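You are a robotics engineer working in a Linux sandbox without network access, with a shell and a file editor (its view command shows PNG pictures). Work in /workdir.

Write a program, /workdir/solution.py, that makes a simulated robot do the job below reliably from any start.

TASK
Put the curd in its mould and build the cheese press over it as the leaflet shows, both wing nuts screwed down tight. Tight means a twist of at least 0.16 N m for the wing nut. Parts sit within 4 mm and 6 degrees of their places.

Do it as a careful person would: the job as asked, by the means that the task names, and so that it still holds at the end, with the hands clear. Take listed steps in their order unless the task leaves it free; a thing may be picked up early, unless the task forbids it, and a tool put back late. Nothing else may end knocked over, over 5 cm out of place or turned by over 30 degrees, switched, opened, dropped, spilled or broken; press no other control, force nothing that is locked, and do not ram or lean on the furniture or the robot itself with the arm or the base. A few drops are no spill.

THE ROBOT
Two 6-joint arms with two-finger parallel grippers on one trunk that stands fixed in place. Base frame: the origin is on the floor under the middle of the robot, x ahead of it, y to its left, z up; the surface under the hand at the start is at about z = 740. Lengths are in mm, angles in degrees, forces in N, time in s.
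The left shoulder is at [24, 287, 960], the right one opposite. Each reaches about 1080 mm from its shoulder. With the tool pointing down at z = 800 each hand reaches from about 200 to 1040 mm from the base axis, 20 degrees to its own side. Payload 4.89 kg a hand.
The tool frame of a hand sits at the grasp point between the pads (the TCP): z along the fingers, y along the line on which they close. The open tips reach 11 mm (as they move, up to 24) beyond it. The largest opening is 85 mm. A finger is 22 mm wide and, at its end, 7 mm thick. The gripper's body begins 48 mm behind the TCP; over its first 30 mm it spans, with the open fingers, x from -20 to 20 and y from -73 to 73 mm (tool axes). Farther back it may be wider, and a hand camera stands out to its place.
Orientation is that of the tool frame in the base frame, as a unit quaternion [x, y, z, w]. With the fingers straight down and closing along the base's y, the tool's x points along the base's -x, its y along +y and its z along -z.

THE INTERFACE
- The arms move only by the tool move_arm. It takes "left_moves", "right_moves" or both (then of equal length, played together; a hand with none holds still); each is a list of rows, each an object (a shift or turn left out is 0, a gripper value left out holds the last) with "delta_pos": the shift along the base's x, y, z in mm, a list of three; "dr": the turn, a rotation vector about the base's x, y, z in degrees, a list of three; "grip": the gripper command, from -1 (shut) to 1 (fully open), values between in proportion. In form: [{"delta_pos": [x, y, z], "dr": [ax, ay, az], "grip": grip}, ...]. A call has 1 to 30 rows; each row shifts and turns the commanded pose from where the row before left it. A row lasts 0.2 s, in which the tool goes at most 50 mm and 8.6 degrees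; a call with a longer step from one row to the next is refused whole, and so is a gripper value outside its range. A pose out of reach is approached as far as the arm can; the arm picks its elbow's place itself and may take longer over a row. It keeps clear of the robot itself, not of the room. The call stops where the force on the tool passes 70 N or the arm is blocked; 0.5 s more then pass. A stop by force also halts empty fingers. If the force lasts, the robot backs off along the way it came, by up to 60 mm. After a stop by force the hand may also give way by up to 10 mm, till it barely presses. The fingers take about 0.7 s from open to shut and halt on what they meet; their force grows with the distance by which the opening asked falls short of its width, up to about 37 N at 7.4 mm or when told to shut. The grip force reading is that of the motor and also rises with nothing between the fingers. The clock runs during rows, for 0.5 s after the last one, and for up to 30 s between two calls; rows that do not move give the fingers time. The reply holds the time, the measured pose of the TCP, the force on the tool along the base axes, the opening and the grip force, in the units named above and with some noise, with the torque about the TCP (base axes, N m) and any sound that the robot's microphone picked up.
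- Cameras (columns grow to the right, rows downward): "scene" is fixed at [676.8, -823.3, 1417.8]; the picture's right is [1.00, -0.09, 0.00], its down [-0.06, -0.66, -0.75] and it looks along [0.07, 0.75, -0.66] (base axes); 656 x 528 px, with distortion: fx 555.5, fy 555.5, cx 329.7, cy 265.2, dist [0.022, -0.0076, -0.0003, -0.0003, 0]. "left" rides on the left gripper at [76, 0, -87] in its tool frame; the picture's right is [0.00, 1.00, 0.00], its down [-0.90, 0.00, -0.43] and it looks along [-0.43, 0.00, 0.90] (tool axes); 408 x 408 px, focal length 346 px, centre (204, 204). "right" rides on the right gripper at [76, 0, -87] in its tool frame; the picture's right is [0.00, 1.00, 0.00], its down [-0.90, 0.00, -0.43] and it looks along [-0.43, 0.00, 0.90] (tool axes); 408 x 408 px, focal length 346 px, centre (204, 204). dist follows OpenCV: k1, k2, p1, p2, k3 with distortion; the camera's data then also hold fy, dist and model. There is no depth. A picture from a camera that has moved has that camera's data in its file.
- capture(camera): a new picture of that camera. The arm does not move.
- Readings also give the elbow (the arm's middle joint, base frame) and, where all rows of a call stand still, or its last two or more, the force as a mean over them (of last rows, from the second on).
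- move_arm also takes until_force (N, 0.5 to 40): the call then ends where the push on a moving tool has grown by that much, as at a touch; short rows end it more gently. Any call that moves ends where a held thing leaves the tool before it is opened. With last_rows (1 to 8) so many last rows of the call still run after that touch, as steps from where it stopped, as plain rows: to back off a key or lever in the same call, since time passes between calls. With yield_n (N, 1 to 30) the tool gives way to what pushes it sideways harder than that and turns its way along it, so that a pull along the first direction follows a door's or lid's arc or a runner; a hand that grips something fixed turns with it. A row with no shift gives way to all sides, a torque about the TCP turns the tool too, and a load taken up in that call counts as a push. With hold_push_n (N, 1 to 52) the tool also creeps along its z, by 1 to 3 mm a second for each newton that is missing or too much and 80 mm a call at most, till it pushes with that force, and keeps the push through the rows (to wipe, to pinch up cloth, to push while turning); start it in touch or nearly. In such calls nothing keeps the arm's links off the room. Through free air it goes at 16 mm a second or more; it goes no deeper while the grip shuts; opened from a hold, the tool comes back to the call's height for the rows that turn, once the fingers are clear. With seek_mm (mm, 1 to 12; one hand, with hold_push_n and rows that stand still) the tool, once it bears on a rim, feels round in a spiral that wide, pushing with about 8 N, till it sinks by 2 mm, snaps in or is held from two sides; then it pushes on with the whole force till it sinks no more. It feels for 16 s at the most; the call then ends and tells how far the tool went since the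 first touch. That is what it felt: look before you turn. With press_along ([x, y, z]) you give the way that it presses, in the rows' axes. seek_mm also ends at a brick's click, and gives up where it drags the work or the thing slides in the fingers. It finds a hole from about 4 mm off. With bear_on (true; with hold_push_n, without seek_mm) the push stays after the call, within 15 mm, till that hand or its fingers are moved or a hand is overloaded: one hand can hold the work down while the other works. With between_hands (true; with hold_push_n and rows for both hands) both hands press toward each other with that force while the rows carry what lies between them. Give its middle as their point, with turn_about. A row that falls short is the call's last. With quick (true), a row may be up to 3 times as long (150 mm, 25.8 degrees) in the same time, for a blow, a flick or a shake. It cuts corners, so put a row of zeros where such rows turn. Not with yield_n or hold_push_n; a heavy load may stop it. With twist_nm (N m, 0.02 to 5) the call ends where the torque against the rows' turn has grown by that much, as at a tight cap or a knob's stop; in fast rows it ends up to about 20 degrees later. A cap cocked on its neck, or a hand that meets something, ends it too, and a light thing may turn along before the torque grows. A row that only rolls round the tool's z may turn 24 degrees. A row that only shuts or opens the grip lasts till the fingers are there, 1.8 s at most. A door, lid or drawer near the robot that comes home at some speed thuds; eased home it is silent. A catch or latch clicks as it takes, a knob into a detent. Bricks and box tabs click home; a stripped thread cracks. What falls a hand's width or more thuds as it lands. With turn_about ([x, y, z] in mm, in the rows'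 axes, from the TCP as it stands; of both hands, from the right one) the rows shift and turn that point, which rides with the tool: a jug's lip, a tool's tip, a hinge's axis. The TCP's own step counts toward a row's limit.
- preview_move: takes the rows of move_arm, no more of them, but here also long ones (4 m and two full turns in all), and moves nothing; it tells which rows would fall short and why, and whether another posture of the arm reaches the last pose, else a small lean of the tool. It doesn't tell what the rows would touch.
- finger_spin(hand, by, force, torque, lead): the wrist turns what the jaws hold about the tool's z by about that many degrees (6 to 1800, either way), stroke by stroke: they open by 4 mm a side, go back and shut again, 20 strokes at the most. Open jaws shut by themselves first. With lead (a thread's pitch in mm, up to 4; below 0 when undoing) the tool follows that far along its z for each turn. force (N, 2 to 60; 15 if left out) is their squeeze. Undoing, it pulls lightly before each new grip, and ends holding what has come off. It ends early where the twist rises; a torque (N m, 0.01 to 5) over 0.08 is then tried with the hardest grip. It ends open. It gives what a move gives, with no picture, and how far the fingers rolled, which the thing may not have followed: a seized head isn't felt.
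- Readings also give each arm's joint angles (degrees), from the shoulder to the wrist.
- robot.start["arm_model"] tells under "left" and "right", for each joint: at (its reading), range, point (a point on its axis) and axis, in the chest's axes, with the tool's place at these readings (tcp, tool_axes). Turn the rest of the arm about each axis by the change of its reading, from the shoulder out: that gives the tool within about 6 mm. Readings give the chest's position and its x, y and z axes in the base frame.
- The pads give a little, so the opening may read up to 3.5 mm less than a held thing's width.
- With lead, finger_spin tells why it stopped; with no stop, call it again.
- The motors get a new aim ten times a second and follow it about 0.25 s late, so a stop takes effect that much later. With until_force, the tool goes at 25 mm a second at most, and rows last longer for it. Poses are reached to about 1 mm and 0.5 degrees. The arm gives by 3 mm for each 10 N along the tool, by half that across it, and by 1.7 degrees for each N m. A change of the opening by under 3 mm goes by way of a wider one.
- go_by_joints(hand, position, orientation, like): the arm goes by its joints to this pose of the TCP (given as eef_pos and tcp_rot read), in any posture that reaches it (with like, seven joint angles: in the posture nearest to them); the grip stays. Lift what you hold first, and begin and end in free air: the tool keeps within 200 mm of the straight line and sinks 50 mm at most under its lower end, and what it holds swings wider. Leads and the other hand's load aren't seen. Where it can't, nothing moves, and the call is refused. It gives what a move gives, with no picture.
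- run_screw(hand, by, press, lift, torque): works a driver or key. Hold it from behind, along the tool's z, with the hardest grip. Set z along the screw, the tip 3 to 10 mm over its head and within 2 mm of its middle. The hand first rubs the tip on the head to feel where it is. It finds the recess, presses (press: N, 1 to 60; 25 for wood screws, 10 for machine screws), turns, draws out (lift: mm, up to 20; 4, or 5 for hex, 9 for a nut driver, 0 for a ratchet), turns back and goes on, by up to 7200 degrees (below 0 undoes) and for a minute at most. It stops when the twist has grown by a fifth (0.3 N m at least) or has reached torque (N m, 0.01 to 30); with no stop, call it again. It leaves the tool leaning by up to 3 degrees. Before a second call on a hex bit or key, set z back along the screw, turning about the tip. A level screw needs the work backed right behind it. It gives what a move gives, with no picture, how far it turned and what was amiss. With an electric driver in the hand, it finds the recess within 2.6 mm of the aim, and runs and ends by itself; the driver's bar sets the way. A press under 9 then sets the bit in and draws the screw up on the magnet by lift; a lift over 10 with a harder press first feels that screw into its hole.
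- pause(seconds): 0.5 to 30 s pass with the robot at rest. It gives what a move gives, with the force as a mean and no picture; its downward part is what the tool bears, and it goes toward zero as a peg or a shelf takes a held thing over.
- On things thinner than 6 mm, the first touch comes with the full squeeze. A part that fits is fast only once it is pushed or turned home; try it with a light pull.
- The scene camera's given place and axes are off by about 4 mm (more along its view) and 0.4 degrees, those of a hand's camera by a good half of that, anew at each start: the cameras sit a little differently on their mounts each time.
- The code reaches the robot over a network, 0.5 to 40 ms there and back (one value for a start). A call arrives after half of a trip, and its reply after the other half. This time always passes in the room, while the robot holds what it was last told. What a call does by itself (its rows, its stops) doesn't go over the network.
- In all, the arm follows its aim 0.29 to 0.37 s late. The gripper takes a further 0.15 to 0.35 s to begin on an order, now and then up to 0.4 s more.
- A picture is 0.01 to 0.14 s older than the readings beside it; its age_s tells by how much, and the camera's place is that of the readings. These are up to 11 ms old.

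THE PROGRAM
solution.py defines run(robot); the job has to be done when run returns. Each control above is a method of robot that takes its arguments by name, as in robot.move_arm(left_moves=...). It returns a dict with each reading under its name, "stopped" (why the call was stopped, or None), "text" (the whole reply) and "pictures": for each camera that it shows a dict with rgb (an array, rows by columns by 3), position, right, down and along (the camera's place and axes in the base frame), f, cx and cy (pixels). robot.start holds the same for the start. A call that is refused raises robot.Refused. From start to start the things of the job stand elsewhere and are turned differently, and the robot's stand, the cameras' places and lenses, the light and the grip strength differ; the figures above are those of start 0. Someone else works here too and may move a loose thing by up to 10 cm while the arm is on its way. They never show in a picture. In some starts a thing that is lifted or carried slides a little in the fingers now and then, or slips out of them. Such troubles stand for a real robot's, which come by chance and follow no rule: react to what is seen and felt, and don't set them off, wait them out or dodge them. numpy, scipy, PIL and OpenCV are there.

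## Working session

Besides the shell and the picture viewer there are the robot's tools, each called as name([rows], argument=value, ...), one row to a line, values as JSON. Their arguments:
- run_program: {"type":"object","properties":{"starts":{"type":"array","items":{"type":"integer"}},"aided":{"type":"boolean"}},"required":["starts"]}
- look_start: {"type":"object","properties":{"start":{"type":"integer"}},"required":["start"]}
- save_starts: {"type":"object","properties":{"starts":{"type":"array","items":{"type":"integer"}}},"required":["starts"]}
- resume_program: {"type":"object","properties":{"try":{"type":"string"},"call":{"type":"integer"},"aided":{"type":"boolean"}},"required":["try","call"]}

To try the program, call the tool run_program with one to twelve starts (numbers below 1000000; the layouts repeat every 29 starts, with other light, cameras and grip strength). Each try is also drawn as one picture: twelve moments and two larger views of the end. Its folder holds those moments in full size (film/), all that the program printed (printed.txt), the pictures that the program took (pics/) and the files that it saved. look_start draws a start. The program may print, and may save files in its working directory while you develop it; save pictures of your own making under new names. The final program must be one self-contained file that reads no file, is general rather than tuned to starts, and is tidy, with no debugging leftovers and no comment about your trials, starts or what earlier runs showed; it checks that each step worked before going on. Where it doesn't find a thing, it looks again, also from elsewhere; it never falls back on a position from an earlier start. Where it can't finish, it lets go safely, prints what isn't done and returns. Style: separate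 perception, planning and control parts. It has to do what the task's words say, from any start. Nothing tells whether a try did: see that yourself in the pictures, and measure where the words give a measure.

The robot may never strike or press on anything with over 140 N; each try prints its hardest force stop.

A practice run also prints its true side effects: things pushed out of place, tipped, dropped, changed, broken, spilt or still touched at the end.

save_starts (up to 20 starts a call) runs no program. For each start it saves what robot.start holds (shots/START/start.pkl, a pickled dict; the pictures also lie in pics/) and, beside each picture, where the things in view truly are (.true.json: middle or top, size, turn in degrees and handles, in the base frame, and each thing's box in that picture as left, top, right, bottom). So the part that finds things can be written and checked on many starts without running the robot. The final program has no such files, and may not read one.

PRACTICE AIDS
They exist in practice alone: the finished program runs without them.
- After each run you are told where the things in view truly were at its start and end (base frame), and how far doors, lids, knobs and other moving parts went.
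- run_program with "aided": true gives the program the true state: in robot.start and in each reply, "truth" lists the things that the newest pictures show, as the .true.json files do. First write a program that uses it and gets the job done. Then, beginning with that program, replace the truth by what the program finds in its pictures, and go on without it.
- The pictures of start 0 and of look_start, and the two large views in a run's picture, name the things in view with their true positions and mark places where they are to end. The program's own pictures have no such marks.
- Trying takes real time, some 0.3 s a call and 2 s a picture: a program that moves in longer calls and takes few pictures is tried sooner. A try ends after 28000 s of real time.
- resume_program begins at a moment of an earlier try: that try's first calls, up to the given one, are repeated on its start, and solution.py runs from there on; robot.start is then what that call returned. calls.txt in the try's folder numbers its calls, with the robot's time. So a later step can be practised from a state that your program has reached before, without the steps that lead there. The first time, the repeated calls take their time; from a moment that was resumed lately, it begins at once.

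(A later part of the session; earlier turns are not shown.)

```bash
cd /workdir && cat src/f_job.py
```

```text
SURVEY = [(545, 150), (790, 150), (790, 430), (545, 430)]  # the right arm mirrors these
SURVEY_HEIGHT = 1070.0
SNUG, TIGHT = 0.12, 0.25  # N m: where a nut begins to bear, and half as much again as is asked
BEYOND_DOUBT = 0.58  # the grade at which a search ends
TRIES = 9


class Job:
    """Finds the parts and builds the press, mending what goes wrong on the way."""

    def __init__(self, robot):
        self.arms = {arm.link: arm for arm in (Arm(robot, "left"), Arm(robot, "right"))}
        self.seats = leaflet()
        self.bench = None
        self.missing = []
        self.tight = []
        self.setbacks = 0

    def do(self):
        self.survey()
        self.persist(self.bring_base_within_reach)
        for seat in self.seats:
            self.persist(self.build_up_to, seat)
            print(f"The {seat.kind.name} is in its place.")
        self.persist(self.tighten)

    def persist(self, step, *arguments):
        """Repeats a step till it tells that it is done, setting things right after each mishap."""
        self.setbacks = 0
        for _ in range(TRIES):
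            try:
                self.recover()
                if step(*arguments):
                    return
            except Mishap as mishap:
                print(f"{mishap}.")
                self.setbacks += 1
        raise Stuck("a step has failed too often")

    def recover(self):
        """Empties the hands and finds whatever is no longer where it was."""
        self.empty_hands()
        while self.missing:
            thing = self.missing[0]
            if thing in self.bench.things:
                self.bench.things.remove(thing)
            self.update(thing, self.find_again(thing))
            self.bench.things.append(self.missing.pop(0))

    def empty_hands(self):
        for arm in self.arms.values():
            if arm.load:
                arm.pause()
                self.miss(arm.load, *self.unfastened)
                if arm.opening < 1.5 or arm.feel(shifted(arm.tool, 25 * UP), STRONG):
                    self.let_go(arm, arm.grasp.opening)
                    continue
                as_held = replace(arm.grasp, start=arm.load.pose)
                goal = plan_rest(self.bench, arm.load, as_held, arm.link)
                self.set_down(arm, arm.grasp.start if goal is None else goal)

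    def miss(self, *things):
        self.missing += [thing for thing in things if thing not in self.missing]

    def lose(self, thing, why):
        """Notes that a thing has to be looked for, and gives the mishap to raise."""
        self.miss(thing)
        return Mishap(f"The {thing.kind.name} {why}")

    @property
    def base(self):
        return self.bench.all_of(BASE)[0]

    @property
    def mould(self):
        return self.bench.all_of(MOULD)[0]

    @property
    def built(self):
        return [seat.part for seat in self.seats if seat.part]

    @property
    def next_seat(self):
        return next(seat for seat in self.seats if not seat.part)

    @property
    def unfastened(self):
        """What a knock could still shift: the pan, then the mould till a bar is on."""
        return [] if any(part.kind is BAR for part in self.built) else self.built[:2][-1:]

    @property
    def loose(self):
        return [thing for thing in self.bench.things
                if thing.kind in GRIPS and thing.kind is not BASE and thing not in self.built]

    @property
    def sure(self):
        """The grade from which a sighting is believed; less is asked after each setback."""
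        return max(0.35, 0.5 - 0.03 * self.setbacks)

    # Getting about

    def travel(self, arm, goal, opening=None):
        for other in self.arms.values():
            if other is not arm:
                self.park(other)
        self.go(arm, goal, opening)

    def go(self, arm, goal, opening):
        floor = TABLE + (45 if arm.load else 100) + 10 * self.setbacks
        if self.bench and self.bench.all_of(BASE):
            route = plan_route(self.bench, arm.link, arm.tool, goal,
                               max(arm.opening, opening or 0), floor, arm.load)
        else:
            route = plan_high_route(arm.link, arm.tool, goal)
        arm.follow(route, opening)

    def park(self, arm):
        spot_aside = pose(down(0), (450, 480 * arm.link.side, SURVEY_HEIGHT))
        if np.abs(arm.tool - spot_aside).max() > 20:
            self.go(arm, spot_aside, None)

    # Finding things

    def views_from(self, arm, tools):
        views = []
        for tool in tools:
            self.travel(arm, arm.link.drawn_in(tool), WIDE_OPEN)
            views.append(arm.look())
        return views

    def sweep(self, number):
        """Pictures of the whole table; each further sweep takes them from other places."""
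        turn, dx, dy = [(0, 0, 20), (70, -50, 70), (-70, 40, -70)][number]
        views = []
        for link, arm in self.arms.items():
            views += self.views_from(arm, [
                pose(down(turn), (x + dx, link.side * y + dy, SURVEY_HEIGHT)) for x, y in SURVEY])
        return views

    def survey(self):
        """Makes the map of the bench, and fits the cameras' mounts to the things on it."""
        wanted = {kind: 1 for kind in (BASE, BOARD, SAUCER, PAN, MOULD, CURD, FOLLOWER, PUSHER)}
        wanted.update({BAR: 2, WASHER: 2})
        views = self.sweep(0)
        for arm in self.arms.values():
            own = [view for view in views if view.camera is arm.camera]
            arm.camera.learn_colour(own)
            find_pads(own[0])
        bench = self.bench = Bench(views)
        bench.enter_standing(wanted, views)
        for number in (1, 2):
            if any(len(bench.all_of(kind)) < wanted[kind] for kind in wanted if kind is not WASHER):
                views += self.sweep(number)
                bench.enter_standing(wanted, views)
        if not bench.all_of(BASE):
            raise Stuck("the base is nowhere to be seen")
        bench.enter_fixtures(views)
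        near = []
        for link, arm in self.arms.items():
            near += self.views_from(arm, plan_calibration(link, self.base))
        cameras = [arm.camera for arm in self.arms.values()]
        fit([thing for thing in bench.things if thing.kind is not PEG], views + near, RESTING,
            bench.things, spans=(5, 4, 3, 3, 2, 2), cameras=cameras)
        for kind in dict.fromkeys(seat.kind for seat in self.seats):
            while len(bench.all_of(kind)) < sum(seat.kind is kind for seat in self.seats):
                bench.things.append(self.search(kind, views=views))

    def inspect(self, guess):
        """The thing near a guess, as pictures from several sides show it."""
        plans = {link: plan_views(self.bench, link, guess) for link in self.arms}
        link = min(plans, key=lambda way: apart(way.shoulder, guess.middle) - 300 * len(plans[way]))
        if not plans[link]:
            return Thing(guess.kind, guess.pose)
        return recognise(guess, self.views_from(self.arms[link], plans[link]), self.bench.things)

    def look_around(self, point):
        link = min(self.arms, key=lambda link: apart(link.shoulder, point))
        return self.views_from(self.arms[link], plan_lookouts(self.bench, link, point))

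    def lookouts(self, near, views):
        """Sets of pictures to search in: those at hand, around a point, and of the whole table."""
        if views:
            yield views
        if near is not None:
            yield self.look_around(near)
        for number in range(3):
            yield self.sweep(number)

    def search(self, kind, near=None, views=None):
        """A thing of this kind that the map doesn't hold yet."""
        finds, false_leads = [], []
        for pictures in self.lookouts(near, views):
            guesses = [guess for guess in self.bench.fresh_guesses(kind, pictures)
                       if all(apart(guess.middle, lead.middle) > 15 for lead in false_leads)]
            for guess in guesses[:3]:
                thing = self.inspect(guess)
                if thing.quality < 0.25 or not self.bench.admits(thing):
                    false_leads.append(guess)
                elif thing.quality > BEYOND_DOUBT:
                    return thing
                else:
                    finds.append(thing)
        if not finds or best_of(finds).quality < self.sure - 0.05:
            raise Stuck(f"a {kind.name} is nowhere to be seen")
        return best_of(finds)

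    def find_again(self, thing):
        """Looks where the thing is likeliest to be, then all around."""
        if thing in self.built:
            seen = self.inspect(thing)
            if seen.quality > 0.25 or thing is not self.built[-1]:
                return seen if seen.quality > self.sure - 0.1 else thing
        elif thing.kind is BASE:
            seen = relocate(thing, self.built, self.look_around(thing.middle), self.bench.things)
            if seen.quality > self.sure - 0.1:
                return seen
        elif thing.kind is self.next_seat.kind:
            in_seat = Thing(thing.kind, self.target(self.next_seat))
            seen = self.inspect(in_seat) if apart(thing.middle, in_seat.middle) < 20 else in_seat
            if seen.quality > self.sure and self.is_seated(seen, self.next_seat):
                return seen
        return self.search(thing.kind, thing.middle)

    def update(self, thing, seen):
        """Takes over a thing's new pose; what is built on the base goes along with it."""
        if thing.kind is BASE:
            ends = [seen.pose, seen.pose @ pose(spin(UP, 180))]
            seen.pose = max(ends, key=lambda end: end[:3, 0] @ thing.pose[:3, 0])
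            for part in self.built:
                part.pose = seen.pose @ inverse(thing.pose) @ part.pose
        thing.pose, thing.quality = seen.pose, seen.quality

    def confirm(self, thing, view):
        """Whether the view shows the thing about where it should be. Its pose is corrected
        as far as the difference is more than a view of this grade could err by."""
        seen = refit(thing, [view], self.bench.things)
        moved = apart(seen.corners, thing.corners).max()
        if seen.quality < (0.25 - 0.05 * self.setbacks if moved < 3.5 else self.sure):
            return False
        share = np.clip((moved - 4 * (1 - seen.quality)) / 1.5, 0, 1)
        self.update(thing, replace(seen, pose=towards(thing.pose, seen.pose, share)))
        return True

    # Handling things

    def reach_round(self, arm, tool):
        """Brings the open fingers in from where they stand ready; tells whether they got there."""
        arm.settle(backed(tool, APPROACH), 0.9)
        touched = arm.feel(backed(tool, 2), 5)
        return not touched or np.linalg.norm(arm.tool[:3, 3] - tool[:3, 3]) < 4

    def pinch(self, thing, grasp):
        """Closes a hand on the thing, looking twice on the way in that it is still there."""
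        arm, alike = self.arms[grasp.link], inverse(thing.pose) @ grasp.start

        def tool():
            return thing.pose @ alike @ grasp.hold

        self.bench.failed_grasps.append(tool())
        self.travel(arm, backed(tool(), APPROACH), grasp.opening)
        if not self.confirm(thing, arm.look()):
            raise self.lose(thing, "is no longer where it was")
        if not (self.reach_round(arm, tool()) and self.confirm(thing, arm.look())):
            arm.back_off()
            raise self.lose(thing, "is not between the fingers")
        arm.settle(tool(), 0.7)
        miss = place(inverse(arm.tool), tool()[:3, 3])
        arm.close_on(grasp.width)
        if not arm.is_pinching(grasp.width):
            self.let_go(arm, grasp.opening)
            raise self.lose(thing, "did not sit right in the fingers")
        self.bench.failed_grasps.pop()
        grasp.hold = grasp.hold @ pose(position=-miss * [1, 0, 1] * (thing.kind is not PAN))
        return arm

    def pick_up(self, thing, grasp):
        arm = self.pinch(thing, grasp)
        arm.load, arm.grasp = thing, grasp
        if arm.feel(shifted(arm.tool, 15 * UP), STRONG):
            raise Mishap(f"The {thing.kind.name} does not come away")
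        return arm

    def let_go(self, arm, opening):
        arm.open_to(opening)
        arm.back_off()

    def check_hold(self, arm, view):
        """Whether the view shows how the load sits in the fingers, which corrects the grasp."""
        seen = refit_held(arm.load, view, self.bench.things)
        if seen.quality > self.sure - 0.1:
            arm.load.pose, arm.grasp.hold = seen.pose, inverse(seen.pose) @ arm.tool
        return arm.load.pose is seen.pose

    def sink(self, arm, level, force):
        """Takes the load straight to a level, and tells whether it has touched before that."""
        return arm.feel(shifted(arm.tool, UP * (TABLE + level - arm.load.pose[2, 3])), force)

    def set_down(self, arm, goal):
        """Puts the load on the table, where it then has to be looked at afresh."""
        thing, grasp = arm.load, arm.grasp
        self.travel(arm, shifted(goal @ grasp.hold, 30 * UP))
        self.check_hold(arm, arm.look())
        arm.settle(shifted(goal @ grasp.hold, 25 * UP), 1.5)
        arm.feel(shifted(arm.tool, -30 * UP), LIGHT)
        self.miss(thing)
        self.let_go(arm, grasp.opening)
        seen = self.inspect_again(thing)
        if seen.quality > BEYOND_DOUBT:
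            self.update(thing, seen)
            self.missing.remove(thing)

    def slide(self, thing, point):
        """Draws a thing along till it is over a point; tells whether a hand could get at it."""
        plan = plan_plain_grasp(self.bench, dict.fromkeys(self.arms, 0), thing)
        if plan is None:
            return False
        arm = self.pinch(thing, plan[1])
        shift = (point - thing.middle) * FLAT
        goal = shifted(arm.tool, shift)
        self.miss(thing)
        try:
            if not arm.feel(goal, 25):
                arm.settle(goal, 0.7)
        finally:
            self.let_go(arm, plan[1].opening)
        thing.pose = shifted(thing.pose, shift)
        return True

    def inspect_again(self, thing):
        self.bench.things.remove(thing)
        try:
            return self.inspect(Thing(thing.kind, levelled(thing.pose, thing.middle)))
        finally:
            self.bench.things.append(thing)

    def lay_out(self, thing, avoided=()):
        """Moves a part to open table, handy for the arm that builds it in; tells if it could."""
        seat = next(seat for seat in self.seats if seat.kind is thing.kind and not seat.part)
        nearness = {link: apart(link.shoulder, self.base.middle) for link in self.arms}
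        able = self.able(seat) or nearness
        plan = plan_laying_out(self.bench, self.arms, thing, min(able, key=able.get), avoided)
        if plan:
            self.set_down(self.pick_up(thing, plan[0]), plan[1])
        return bool(plan)

    # Building

    def bring_base_within_reach(self):
        """Draws the base nearer by one of its rods, if a hand can't get over the other."""
        base = self.base
        plan = plan_drag(self.bench, self.arms, base, self.loose)
        if plan is None:
            raise Stuck("the base is out of reach")
        shift, in_the_way = plan
        if not shift.any():
            return True
        if in_the_way:
            if not any(self.lay_out(thing, sweep_of(base, shift)) for thing in in_the_way):
                raise self.lose(in_the_way[0], "is in the way of the base")
            return False
        if not self.slide(base, base.middle + shift):
            raise Stuck("the base is out of reach")
        return False

    def build_up_to(self, seat):
        """Does what the stack needs next, and tells whether this seat is filled by then."""
        if not seat.part:
            self.straighten()
            self.fill(self.next_seat)
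        return bool(seat.part)

    def straighten(self):
        """Takes back a pan or an empty mould that is off its place; a full mould is slid back."""
        for part in self.unfastened:
            seat, off = self.seats[self.built.index(part)], apart(part.middle, self.base.middle)
            if part is self.built[-1]:
                seat.part = part if self.is_seated(part, seat) else None
            elif off > 2 + 0.3 * self.setbacks and self.slide(part, self.base.middle):
                raise Mishap(f"The mould was {off:.1f} mm off the middle")

    def target(self, seat):
        """The part's pose in its seat, between the middles of the base and what centres it."""
        centre = next((part for part in self.built if part.kind is seat.centred_on), self.base)
        x, y, _ = place((centre.pose + self.base.pose) / 2, (seat.x, 0, 0))
        return pose(self.base.pose[:3, :3], (x, y, TABLE + seat.level))

    def able(self, seat):
        ignored = self.built + self.bench.all_of(seat.kind)
        return builders(self.bench, self.arms, seat, self.target(seat), ignored)

    def fetch(self, seat):
        """Picks up a part as it is built in and gives the arm, or moves one to allow for that."""
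        able, loose = self.able(seat), self.loose
        if not able:
            raise Stuck(f"no hand can reach the place of the {seat.kind.name}")
        parts = [part for part in loose if part.kind is seat.kind]
        plans = {part: plan_plain_grasp(self.bench, able, part) for part in parts}
        parts.sort(key=lambda part: (plans[part] or [100])[0] + 20 * len(burdens(part, loose)))
        part = parts[0]
        movers = burdens(part, loose)
        if not plans[part]:
            near = [other for other in loose if other not in parts and other.gap(part, 40) < 40]
            movers += parts + near
        if any(self.lay_out(mover) for mover in movers):
            return None
        if not plans[part]:
            raise self.lose(part, "lies where no hand can take it")
        return self.pick_up(part, plans[part][1])

    def fill(self, seat):
        """Brings a part to its seat, unless one has to be moved out of the way first."""
        for part in self.loose:
            if part.kind is seat.kind is not NUT and self.is_seated(part, seat):
                seat.part = part  # it has dropped into its place
                return
        arm = self.fetch(seat)
        if arm is None:
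            return
        part = arm.load
        if not any(self.put_on(arm, seat) for _ in range(4)):
            raise Mishap(f"The {seat.kind.name} would not go into its place")
        if seat.kind is NUT:
            seat.part = part
            self.screw(arm, seat, 6, 15)
        else:
            self.let_go(arm, arm.grasp.width + 10)
            self.check_seated(arm, part, seat)
            seat.part = part

    def put_on(self, arm, seat):
        """One go at bringing the load from above into its seat; tells whether it is there."""
        part, grasp = arm.load, arm.grasp
        ignored = self.built + [part]
        seating = seatings(self.bench, arm.link, seat, self.target(seat), grasp.hold, ignored)
        if seating is None:
            raise Mishap(f"The {seat.kind.name} sits badly in the fingers")

        def tool_at(level):
            goal = self.target(seat) @ pose(spin(UP, seating[1]))
            return shifted(goal @ grasp.hold, UP * (level - seat.level))

        self.travel(arm, tool_at(seat.entry + 24))
        view = arm.look()
        if not self.check_hold(arm, view):
            raise Mishap(f"The {seat.kind.name} has shifted in the fingers")
        if not self.confirm(self.base, view):
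            raise self.lose(self.base, "is no longer where it was")
        if seat.centred_on is MOULD:
            self.confirm(self.mould, view)
        if not arm.feel(tool_at(seat.entry + 3), LIGHT):
            arm.settle(tool_at(seat.entry + 3), 0.35 if seat.on_rod else 0.6)
            if self.start_nut(arm, seat) if seat.kind is NUT else self.lower(arm, seat, tool_at):
                return True
        if self.sink(arm, seat.entry + 15, STRONG):
            raise Mishap(f"The {seat.kind.name} is jammed")
        return False

    def lower(self, arm, seat, tool_at):
        """Lets the load down past its entry, and tells whether it has got as far as it should."""
        level = max(seat.level, seat.tips_above - lowest(arm.grasp.hold, arm.grasp.width))
        if seat.on_rod:
            if self.sink(arm, seat.entry - 9, LIGHT):
                arm.seek()
        elif not self.sink(arm, level + 4, LIGHT):
            arm.settle(tool_at(level + 4), 0.5)
        rests = level == seat.level and not seat.x
        self.sink(arm, level - 3 * rests + 0.5, FIRM if seat.on_rod else LIGHT)
        if arm.load.pose[2, 3] - TABLE > level + 2.5:
            self.check_hold(arm, arm.look())
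        return arm.load.pose[2, 3] - TABLE < level + 2.5

    def is_seated(self, part, seat):
        off = part.pose[:3, 3] - self.target(seat)[:3, 3]
        level = part.tilt < (1.5 if part.kind is PAN else 5)
        return level and apart(off, (0, 0)) < 3 and -6 < off[2] < 3 + 4 * bool(seat.x)

    def check_seated(self, arm, part, seat):
        """Makes sure by eye that the part sits in its place."""
        view = arm.look()
        self.confirm(self.base, view)
        if part.kind is CURD:
            self.confirm(self.mould, view)
        part.pose = pose(levelled(part.pose, part.middle)[:3, :3], self.target(seat)[:3, 3])
        if part.kind is CURD and shows_top(part, view):
            return
        seen = refit(part, [view], self.bench.things)
        self.update(part, seen)
        if seen.quality > (0.7 if part.kind is PAN else 0.4) and self.is_seated(part, seat):
            return
        seen = self.inspect_again(part)
        if seen.quality < 0.3:
            raise self.lose(part, "is not to be seen in its place")
        self.update(part, seen)
        if not self.is_seated(part, seat):
            raise Mishap(f"The {part.kind.name} is off its place")

    def start_nut(self, arm, seat):
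        """Turns the nut on the rod's tip, and tells by a light pull if the thread has caught."""
        self.sink(arm, seat.entry - 5, LIGHT)
        for _ in range(3):
            arm.roll(90, 16, hold_push_n=4)
        on_rod = arm.tool
        arm.play(rows_between(on_rod, shifted(on_rod, 2 * UP), 4))  # ends the push
        arm.feel(shifted(arm.tool, 5 * UP), LIGHT)
        if arm.tool[2, 3] > on_rod[2, 3] + 2.5:
            return False
        arm.play(rows_between(arm.tool, on_rod, 4))
        arm.load.pose = levelled(arm.load.pose, arm.load.pose[:3, 3])
        arm.load = None
        return True

    def screw(self, arm, seat, strokes, step):
        """Cranks a nut round by its wings, half a turn a stroke, till it is tight at the latest."""
        nut, link = seat.part, arm.link
        try:
            for _ in range(strokes):
                start = plan_stroke(link, nut)
                arm.open_to(WINGS_CLEAR)
                arm.roll(link.turn_left(arm.tool) - link.turn_left(start), 23)
                arm.settle(start, 0.7)
                arm.open_to(CRANK_OPENING)
                snug = arm.roll(link.turn_left(arm.tool), step, twist_nm=SNUG)
                tight = snug and self.bear_on(arm)
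                turn = max(0, link.turn_left(start) - link.turn_left(arm.tool) - CRANK_LAG)
                sink = min(PITCH * turn / 360, nut.pose[2, 3] - TABLE - seat.level)
                nut.pose = nut.pose @ pose(spin(UP, -turn), -sink * UP)
                if turn > 20:
                    self.tight.clear()
                if tight:
                    self.tight.append(seat)
                    return
        finally:
            self.let_go(arm, WINGS_CLEAR)

    def bear_on(self, arm):
        """Turns the nut on by small steps, and tells whether it comes to hold the full twist."""
        for _ in range(16):
            twist = arm.mean_twist() if arm.twist > TIGHT else arm.twist
            if twist > TIGHT:
                print(f"A wing nut holds against {twist:.2f} N m.")
                return True
            arm.roll(min(1.5, arm.link.turn_left(arm.tool)), 2)
        if arm.mean_twist() > SNUG and arm.link.turn_left(arm.tool) > 3:
            raise Mishap("The press gives way to the twist")
        return False

    def tighten(self):
        """Turns the two nuts in turn, so that the bars stay level, till neither gives any more."""
        nuts = [seat for seat in self.seats if seat.kind is NUT]
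        for seat in nuts * 5:
            if seat not in self.tight:
                self.screw(self.reach_nut(seat), seat, 4, 4)
        return len(self.tight) == len(nuts)

    def reach_nut(self, seat):
        """Brings open fingers round a nut that is on its rod, and gives their arm."""
        nut = seat.part
        link = plan_cranking_arm(self.bench, self.arms, nut, self.built)
        if link is None:
            raise Stuck("no hand can reach a wing nut")
        arm = self.arms[link]
        self.travel(arm, backed(plan_stroke(link, nut), APPROACH), WINGS_CLEAR)
        if not self.confirm(self.base, arm.look()):
            raise self.lose(self.base, "is no longer where it was")
        nut.pose = shifted(nut.pose, (self.target(seat) - nut.pose)[:3, 3] * FLAT)
        if not self.reach_round(arm, pose(arm.tool[:3, :3], place(nut.pose, CRANK_HOLD[:3, 3]))):
            arm.back_off()
            raise Mishap("The fingers have met the wing nut")
        return arm

    def finish(self):
        """Takes the hands clear, and tells what is left undone."""
        for step in [self.empty_hands] + [partial(self.park, arm) for arm in self.arms.values()]:
            try:
                step()
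            except (Mishap, Stuck) as trouble:
                print(f"While clearing the hands: {trouble}.")
        undone = [f"fitting a {seat.kind.name}" for seat in self.seats if not seat.part]
        undone += ["tightening a wing nut"] * (2 - len(self.tight))
        print("Not done: " + ", ".join(undone) + "." if undone else "The press is built and tight.")


def run(robot):
    job = Job(robot)
    try:
        job.do()
    except (Mishap, Stuck, robot.Refused) as reason:
        print(f"The job has to stop: {reason}.")
    job.finish()
```

```bash
cd /workdir && cat src/c_tfind.py
```

```text
CHANCE = np.random.default_rng(0)
IN_PLANE = np.array([1, 1, 0, 0, 0, 1])
CELL = 3.0
AREA = np.dstack(np.meshgrid(np.arange(380, 1250, CELL), np.arange(-720, 780, CELL), [TABLE],
                             indexing="ij"))


def best_of(things):
    return max(things, key=lambda thing: thing.quality)


def colour_at(points, views, colour):
    """The mean share of the colour at the points' pixels, and how many views show each point."""
    total, count = 0.0, 0.0
    for view in views:
        uv = view.project(points)
        shown = lookup(view.clear, uv)
        total, count = total + shown * lookup(view.share(colour), uv), count + shown
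    return total / np.maximum(count, 0.5), count


def footprint(corners, shape, origin):
    """The cells of a grid that lie under a convex piece."""
    cells = np.zeros(shape, np.uint8)
    sixteenths = 16 * (corners[:, 1::-1] - origin[1::-1]) / CELL
    outline = cv2.convexHull(sixteenths.round().astype(np.int32))
    return cv2.fillConvexPoly(cells, outline, 1, shift=4) > 0


def spot(kind, views, allowed, ground):
    """The upright poses where the views show most of the kind's colour and shape, best first."""
    body = kind.solid.pieces[0]
    picture, _ = colour_at(ground + UP * body[:, 2].max(), views, kind.colour)
    size = int(np.linalg.norm(body[:, :2], axis=1).max() / CELL) + 7
    yaws = np.arange(0, 180, 180 if kind.round or kind is NUT else 4)
    scores = []
    for yaw in yaws:
        inside = footprint(body @ spin(UP, yaw).T, (2 * size + 1,) * 2, -size * CELL * FLAT)
        distance = CELL * ndimage.distance_transform_edt(~inside)
        around = (distance > 6) & (distance < 18)
        stamp = inside / inside.sum() - around / around.sum()
        scores.append(cv2.filter2D(picture.astype(np.float32), -1, stamp))
    best, yaw = np.max(scores, axis=0) * allowed, yaws[np.argmax(scores, axis=0)]
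    peaks = np.argwhere((best == ndimage.maximum_filter(best, 9)) & (best > 0.08))
    return [Thing(kind, pose(spin(UP, yaw[cell]), ground[cell]), best[cell])
            for cell in sorted(map(tuple, peaks), key=lambda cell: -best[cell])]


def support(kind, attitudes, middles, view, width):
    """For many poses at once: how many of the edges the view bears out, less those it doesn't."""
    solid = kind.solid
    eyes = np.einsum("nji,nj->ni", attitudes, view.eye[:3, 3] - middles) + solid.middle
    outline, crease = solid.edges_seen(eyes)
    used = painted(solid) & (np.arange(len(solid.points)) % 2 == 0)
    n, s = np.nonzero((outline | crease) & used)
    own = np.stack([solid.points - solid.middle, solid.tangents, solid.outward], axis=2)
    points, tangents, outward = np.moveaxis(attitudes[n] @ own[s], 2, 0)
    uv, normals, scale = view.across(points + middles[n], tangents, outward)
    inner, outer = uv - width * normals, uv + width * normals
    inside, outside = lookup(view.texture, inner), lookup(view.texture, outer)
    contrast = np.linalg.norm(inside - outside, axis=1) / (np.maximum(inside, outside)[:, 0] + 25)
    contrast = np.minimum(contrast / 0.35, 1)
    within, without = (lookup(view.share(kind.colour), side) for side in (inner, outer))
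    merit = np.where(outline[n, s], (0.3 + within) * contrast + within * (1 - without) - 0.9,
                     0.5 * np.maximum(within, without) * contrast - 0.17)
    return np.bincount(n, merit * solid.lengths[s] * scale * lookup(view.clear, uv), len(middles))


def sift(kind, views, attitudes, middles, freedom, breadth):
    """Improves a crowd of guessed poses in rounds; gives the best few that differ, as Things."""
    size = kind.solid.radius
    views = [view for view in views if view.shows(middles.mean(axis=0), size + 20)]
    for step, width in ((1.0, 4), (0.6, 3), (0.4, 2.5), (0.25, 2), (0.0, 2)):
        lowest = (attitudes[:, 2] @ (kind.solid.corners - kind.solid.middle).T).min(axis=1)
        middles[:, 2] = np.maximum(middles[:, 2], TABLE - 1 - lowest)
        merit = np.zeros(len(middles))
        for view, first in product(views, range(0, len(middles), 2000)):
            batch = slice(first, first + 2000)
            merit[batch] += support(kind, attitudes[batch], middles[batch], view, width)
        leaders, order = [], np.argsort(-merit)
        while len(order) and len(leaders) < breadth:
            leaders.append(order[0])
            alike = np.abs(np.einsum("nij,ij->nj", attitudes[order], attitudes[order[0]]))
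            order = order[(alike[:, 2 * kind.round:].min(axis=1) < 0.98)
                          | (np.linalg.norm(middles[order] - middles[order[0]], axis=1) > size / 2)]
        chosen = np.repeat(leaders, 40)
        noise = CHANCE.normal(size=(len(chosen), 6)) * step * freedom
        noise[::40] = 0
        attitudes = Rotation.from_rotvec(noise[:, 3:] * 4.5 / size).as_matrix() @ attitudes[chosen]
        middles = middles[chosen] + noise[:, :3] * (1.5 + size / 25)
    return [Thing(kind, pose(attitude, middle - attitude @ kind.solid.middle))
            for attitude, middle in zip(attitudes[::40], middles[::40])]


def locate(guess, views, others=()):
    """The upright pose near a rough guess that best explains the views."""
    reach = np.linspace(-1, 1, 15) * min(guess.kind.solid.radius, 20)
    crowd = block(reach, reach, range(0, 180, 15 if guess.kind is NUT else 180))
    attitudes = turns(crowd[:, 2]) @ guess.pose[:3, :3]
    thing = sift(guess.kind, views, attitudes, guess.middle + crowd * FLAT, IN_PLANE, 2)[0]
    fit([thing], views, RESTING, others, spans=(4, 3, 2, 2))
    return thing


def relocate(base, riders, views, others):
    """The base after a push or a turn, partly hidden by the things that ride on it."""
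    reach = np.arange(-100, 101, 10)
    crowd = block(reach, reach, range(-60, 61, 6))
    attitudes = turns(crowd[:, 2]) @ base.pose[:3, :3]
    options = sift(BASE, views, attitudes, base.middle + crowd * FLAT, IN_PLANE, 6)
    for option in options:
        move = option.pose @ inverse(base.pose)
        moved = [Thing(rider.kind, move @ rider.pose) for rider in riders]
        fit([option], views, RESTING, moved + [other for other in others if other not in riders])
    return best_of(options)


def misfit(thing, others):
    """What speaks against a pose: being sunk in, afloat or aslant with nothing to lean on, or
    upside down for a vessel, which looks much the same that way."""
    height = thing.corners[:, 2].min() - TABLE
    near = [other for other in others if thing.gap(other, 4) < 4]
    depths = [other.depth(thing.points) for other in near if not other.kind.solid.mouth]
    needs_prop = height > 4 or (thing.kind.reversible and 12 < thing.tilt % 90 < 78)
    unlikely = (needs_prop and not near) or (thing.kind.solid.mouth > 0 and thing.tilt > 135)
    return 0.04 * max(0, max([-height] + depths) - 2.5) + 0.15 * unlikely


def orient(kind, views, near, others=()):
    """The pose, however it lies, that best explains the views of a thing somewhere near a point."""
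    reach = np.linspace(-1, 1, 25) * (25 + kind.solid.radius / 2)
    points = block(near[0] + reach, near[1] + reach, near[2] + reach / 1.5)
    points = points[points[:, 2] > TABLE + 2]
    share, count = colour_at(points, views, kind.colour)
    odds = (share * count) ** 8 + 1e-9
    middles = points[CHANCE.choice(len(points), 6000, p=odds / odds.sum())]
    attitudes = Rotation.random(len(middles), random_state=CHANCE).as_matrix()
    upright = turns(CHANCE.uniform(0, 180, 1000))
    things = sift(kind, views, attitudes, middles, np.ones(6), 40)[:16]
    things += sift(kind, views, upright, middles[:1000], np.array([1, 1, 1, 0.5, 0.5, 1]), 8)[:4]
    for thing in things:
        fit([thing], views, LOOSE, others, spans=(4, 3, 3, 2, 2))
        thing.quality -= misfit(thing, others)
    return best_of(things)


def recognise(guess, views, others=()):
    """The pose of a thing that stands or lies near the guess; exactly upright if it is about so."""
    kind = guess.kind
    if kind is BASE:
        return locate(guess, views, others)
    thing = orient(kind, views, guess.middle, others)
    if kind.reversible and thing.tilt > 90:
        thing.pose = thing.flipped
    upright = Thing(kind, levelled(thing.pose, thing.middle))
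    rests = [Thing(kind, shifted(upright.pose, UP * rise))
             for rise in TABLE + LEVELS - upright.pose[2, 3]]
    starts = [guess] + [rest for rest in rests if not misfit(rest, others)]
    standing = [locate(start, views, others) for start in starts]
    if thing.tilt < 15:
        fit([upright], views, UPRIGHT, others, spans=(3, 2, 2))
        rise = min(TABLE + LEVELS - upright.pose[2, 3], key=abs)
        if abs(rise) < 3:
            upright.pose = shifted(upright.pose, rise * UP)
            fit([upright], views, RESTING, others, spans=(2, 2))
        if np.abs(upright.corners - thing.corners).max() < 1.3:
            thing = upright
        standing.append(upright)
    for option in standing:
        option.quality -= misfit(option, others)
    best = best_of(standing)
    return best if best.quality > thing.quality - 0.04 else thing


def levelled(T, about, leaving=0.0):
    """The pose T turned the shortest way till its z axis is upright, or as far off as is left."""
    axis = np.cross(T[:3, 2], UP) + 1e-6 * T[:3, 0]
    return turned(T, spin(axis, max(0.0, angle(T[:3, 2], UP) - leaving)), about)


class Bench:
    """What stands where: the table top, the things on it, and room left by whatever else is there.

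    The maps are over the cells of AREA; inland and room are distances from the table's edge and
    from the fixtures, such as the leaflet, of which only the ground plan is known.
    """

    def __init__(self, views):
        green = [colour_at(AREA, [view], "table")[0] for view in views]
        self.bare = np.max(green, axis=0) > 0.5
        patches, _ = ndimage.label(ndimage.binary_opening(self.bare, iterations=3))
        largest = patches == np.argmax(np.bincount(patches.ravel())[1:]) + 1
        top = footprint(AREA[largest], largest.shape, AREA[0, 0])
        self.inland = CELL * ndimage.distance_transform_edt(top)
        self.room = np.full(top.shape, 1000.0)
        self.wall = AREA[top][:, 1].max() + 80  # a wall runs along the table's left end
        self.things = []
        self.failed_grasps = []

    def all_of(self, kind):
        return [thing for thing in self.things if thing.kind is kind]

    @property
    def usable(self):
        """The map of the table top that is within the arms' reach and clear of the fixtures."""
        return (self.inland > 6) & (self.room > 12) & (AREA[..., 0] < 1100)

    def admits(self, guess):
        """Whether a thing can be at this place, and no known one accounts for it already."""
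        def inside(a, b):
            may_hold = a.kind.solid.mouth and a.kind.colour != b.kind.colour
            return a.depth(b.middle) > -2 and not may_hold

        def same(a, b):
            return a.kind is b.kind and np.linalg.norm(a.middle - b.middle) < 15

        taken = any(inside(thing, guess) or inside(guess, thing) or same(thing, guess)
                    for thing in self.things if thing.kind is not PEG)
        return self.at(self.usable, guess.middle) and not taken

    def fresh_guesses(self, kind, views):
        """Places that look like this kind of thing, leaving out known things of its colour."""
        alike = [thing for thing in self.things
                 if thing.kind.colour == kind.colour and kind is not BASE]
        ground = AREA.copy()
        for thing in self.things:
            if thing.kind in FLAT_TOPS:
                under = footprint(thing.corners, ground.shape[:2], AREA[0, 0])
                ground[under, 2] = ground[under, 2].clip(thing.pose[2, 3] + FLAT_TOPS[thing.kind])
        return spot(kind, [view.without(alike) for view in views], self.usable, ground)

    def enter_standing(self, wanted, views):
        """Adds the best finds among things that stand upright, up to the wanted numbers."""
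        finds = []
        for kind, count in wanted.items():
            if len(self.all_of(kind)) < count:
                ground = AREA + UP * PEG_SHOULDER * (kind is WASHER)
                guesses = spot(kind, views, self.usable, ground)
                finds += [locate(guess, views) for guess in guesses[:3 + 2 * count]]
        for thing in sorted(finds, key=lambda thing: -thing.quality):
            needed = len(self.all_of(thing.kind)) < wanted[thing.kind]
            sure = thing.quality > (0.62 if thing.kind is WASHER else 0.46)
            if needed and sure and self.admits(thing):
                self.things.append(thing)

    def enter_fixtures(self, views):
        """Adds the board's pegs, and marks as fixtures all large things that have no name."""
        for board in self.all_of(BOARD):
            self.things += [Thing(PEG, pose(position=at)) for at in place(board.pose, PEG_PLACES)]
        _, count = colour_at(AREA, [view.without(self.things) for view in views], "table")
        odd = (count > 0.5) & ~self.bare & (self.inland > 0)
        cores = CELL * ndimage.distance_transform_edt(odd) > 21
        if cores.any():
            self.room = CELL * ndimage.distance_transform_edt(~cores) - 24

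    def at(self, chart, points):
        """The values of one of the maps under these points."""
        cells = np.round((points[..., :2] - AREA[0, 0, :2]) / CELL).astype(int)
        return chart[tuple(np.moveaxis(np.clip(cells, 0, np.array(chart.shape) - 1), -1, 0))]

    def room_at(self, points):
        """How far points are from the wall and from the fixtures, which are low and lean back."""
        heights = points[:, 2] - TABLE
        room = self.at(self.room, points - 0.45 * heights[:, None] * X)
        return np.minimum(np.maximum(room, heights - 290), self.wall - points[:, 1])


def refit(thing, views, others):
    """A thing that should be about where it was, as the views show it."""
    others = [other for other in others if other is not thing]
    slack = RESTING if thing.tilt < 0.5 else LOOSE / 10

    def fitted(shift):
        option = Thing(thing.kind, shifted(thing.pose, shift))
        fit([option], views, slack, others, spans=(6, 4, 3, 2, 2))
        return option

    unmoved = fitted(np.zeros(3))
    if unmoved.quality > 0.55:
        return unmoved
    moved = best_of(fitted(4 * heading(way)) for way in range(0, 360, 60))
    return moved if moved.quality > 0.6 else unmoved


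def shows_top(thing, view):
    """Whether the view has the colour of a round thing all over the middle of its top."""
    radius, _, height = thing.kind.solid.half
    top = place(thing.pose, lathe((0.2 * radius, 2 * height), (0.45 * radius, 2 * height)))
    return colour_at(top, [view], thing.kind.colour)[0].mean() > 0.33


def refit_held(thing, view, others):
    """The held thing as the view shows it: slid down between the pads, or clearly askew there."""
    others = [other for other in others if other is not thing]
    pads = view.tool @ pose(position=(0, 0, 16))
    options = []
    for slide in np.arange(0, max(16, thing.kind.solid.half[2]), 3):
        option = Thing(thing.kind, shifted(thing.pose, slide * view.tool[:3, 2]))
        fit([option], [view], SLIDING, others, spans=(4, 3, 2), frame=pads)
        option.quality -= 0.006 * slide
        options.append(option)
    slid = best_of(options)
    askew = Thing(thing.kind, slid.pose)
    fit([askew], [view], SHIFTING, others, frame=pads)
    difference = np.linalg.norm(askew.corners - slid.corners, axis=1).max()
    if askew.quality > slid.quality + 0.1 and difference > 4:
        return askew
    return Thing(thing.kind, slid.pose, max(slid.quality, askew.quality))
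```

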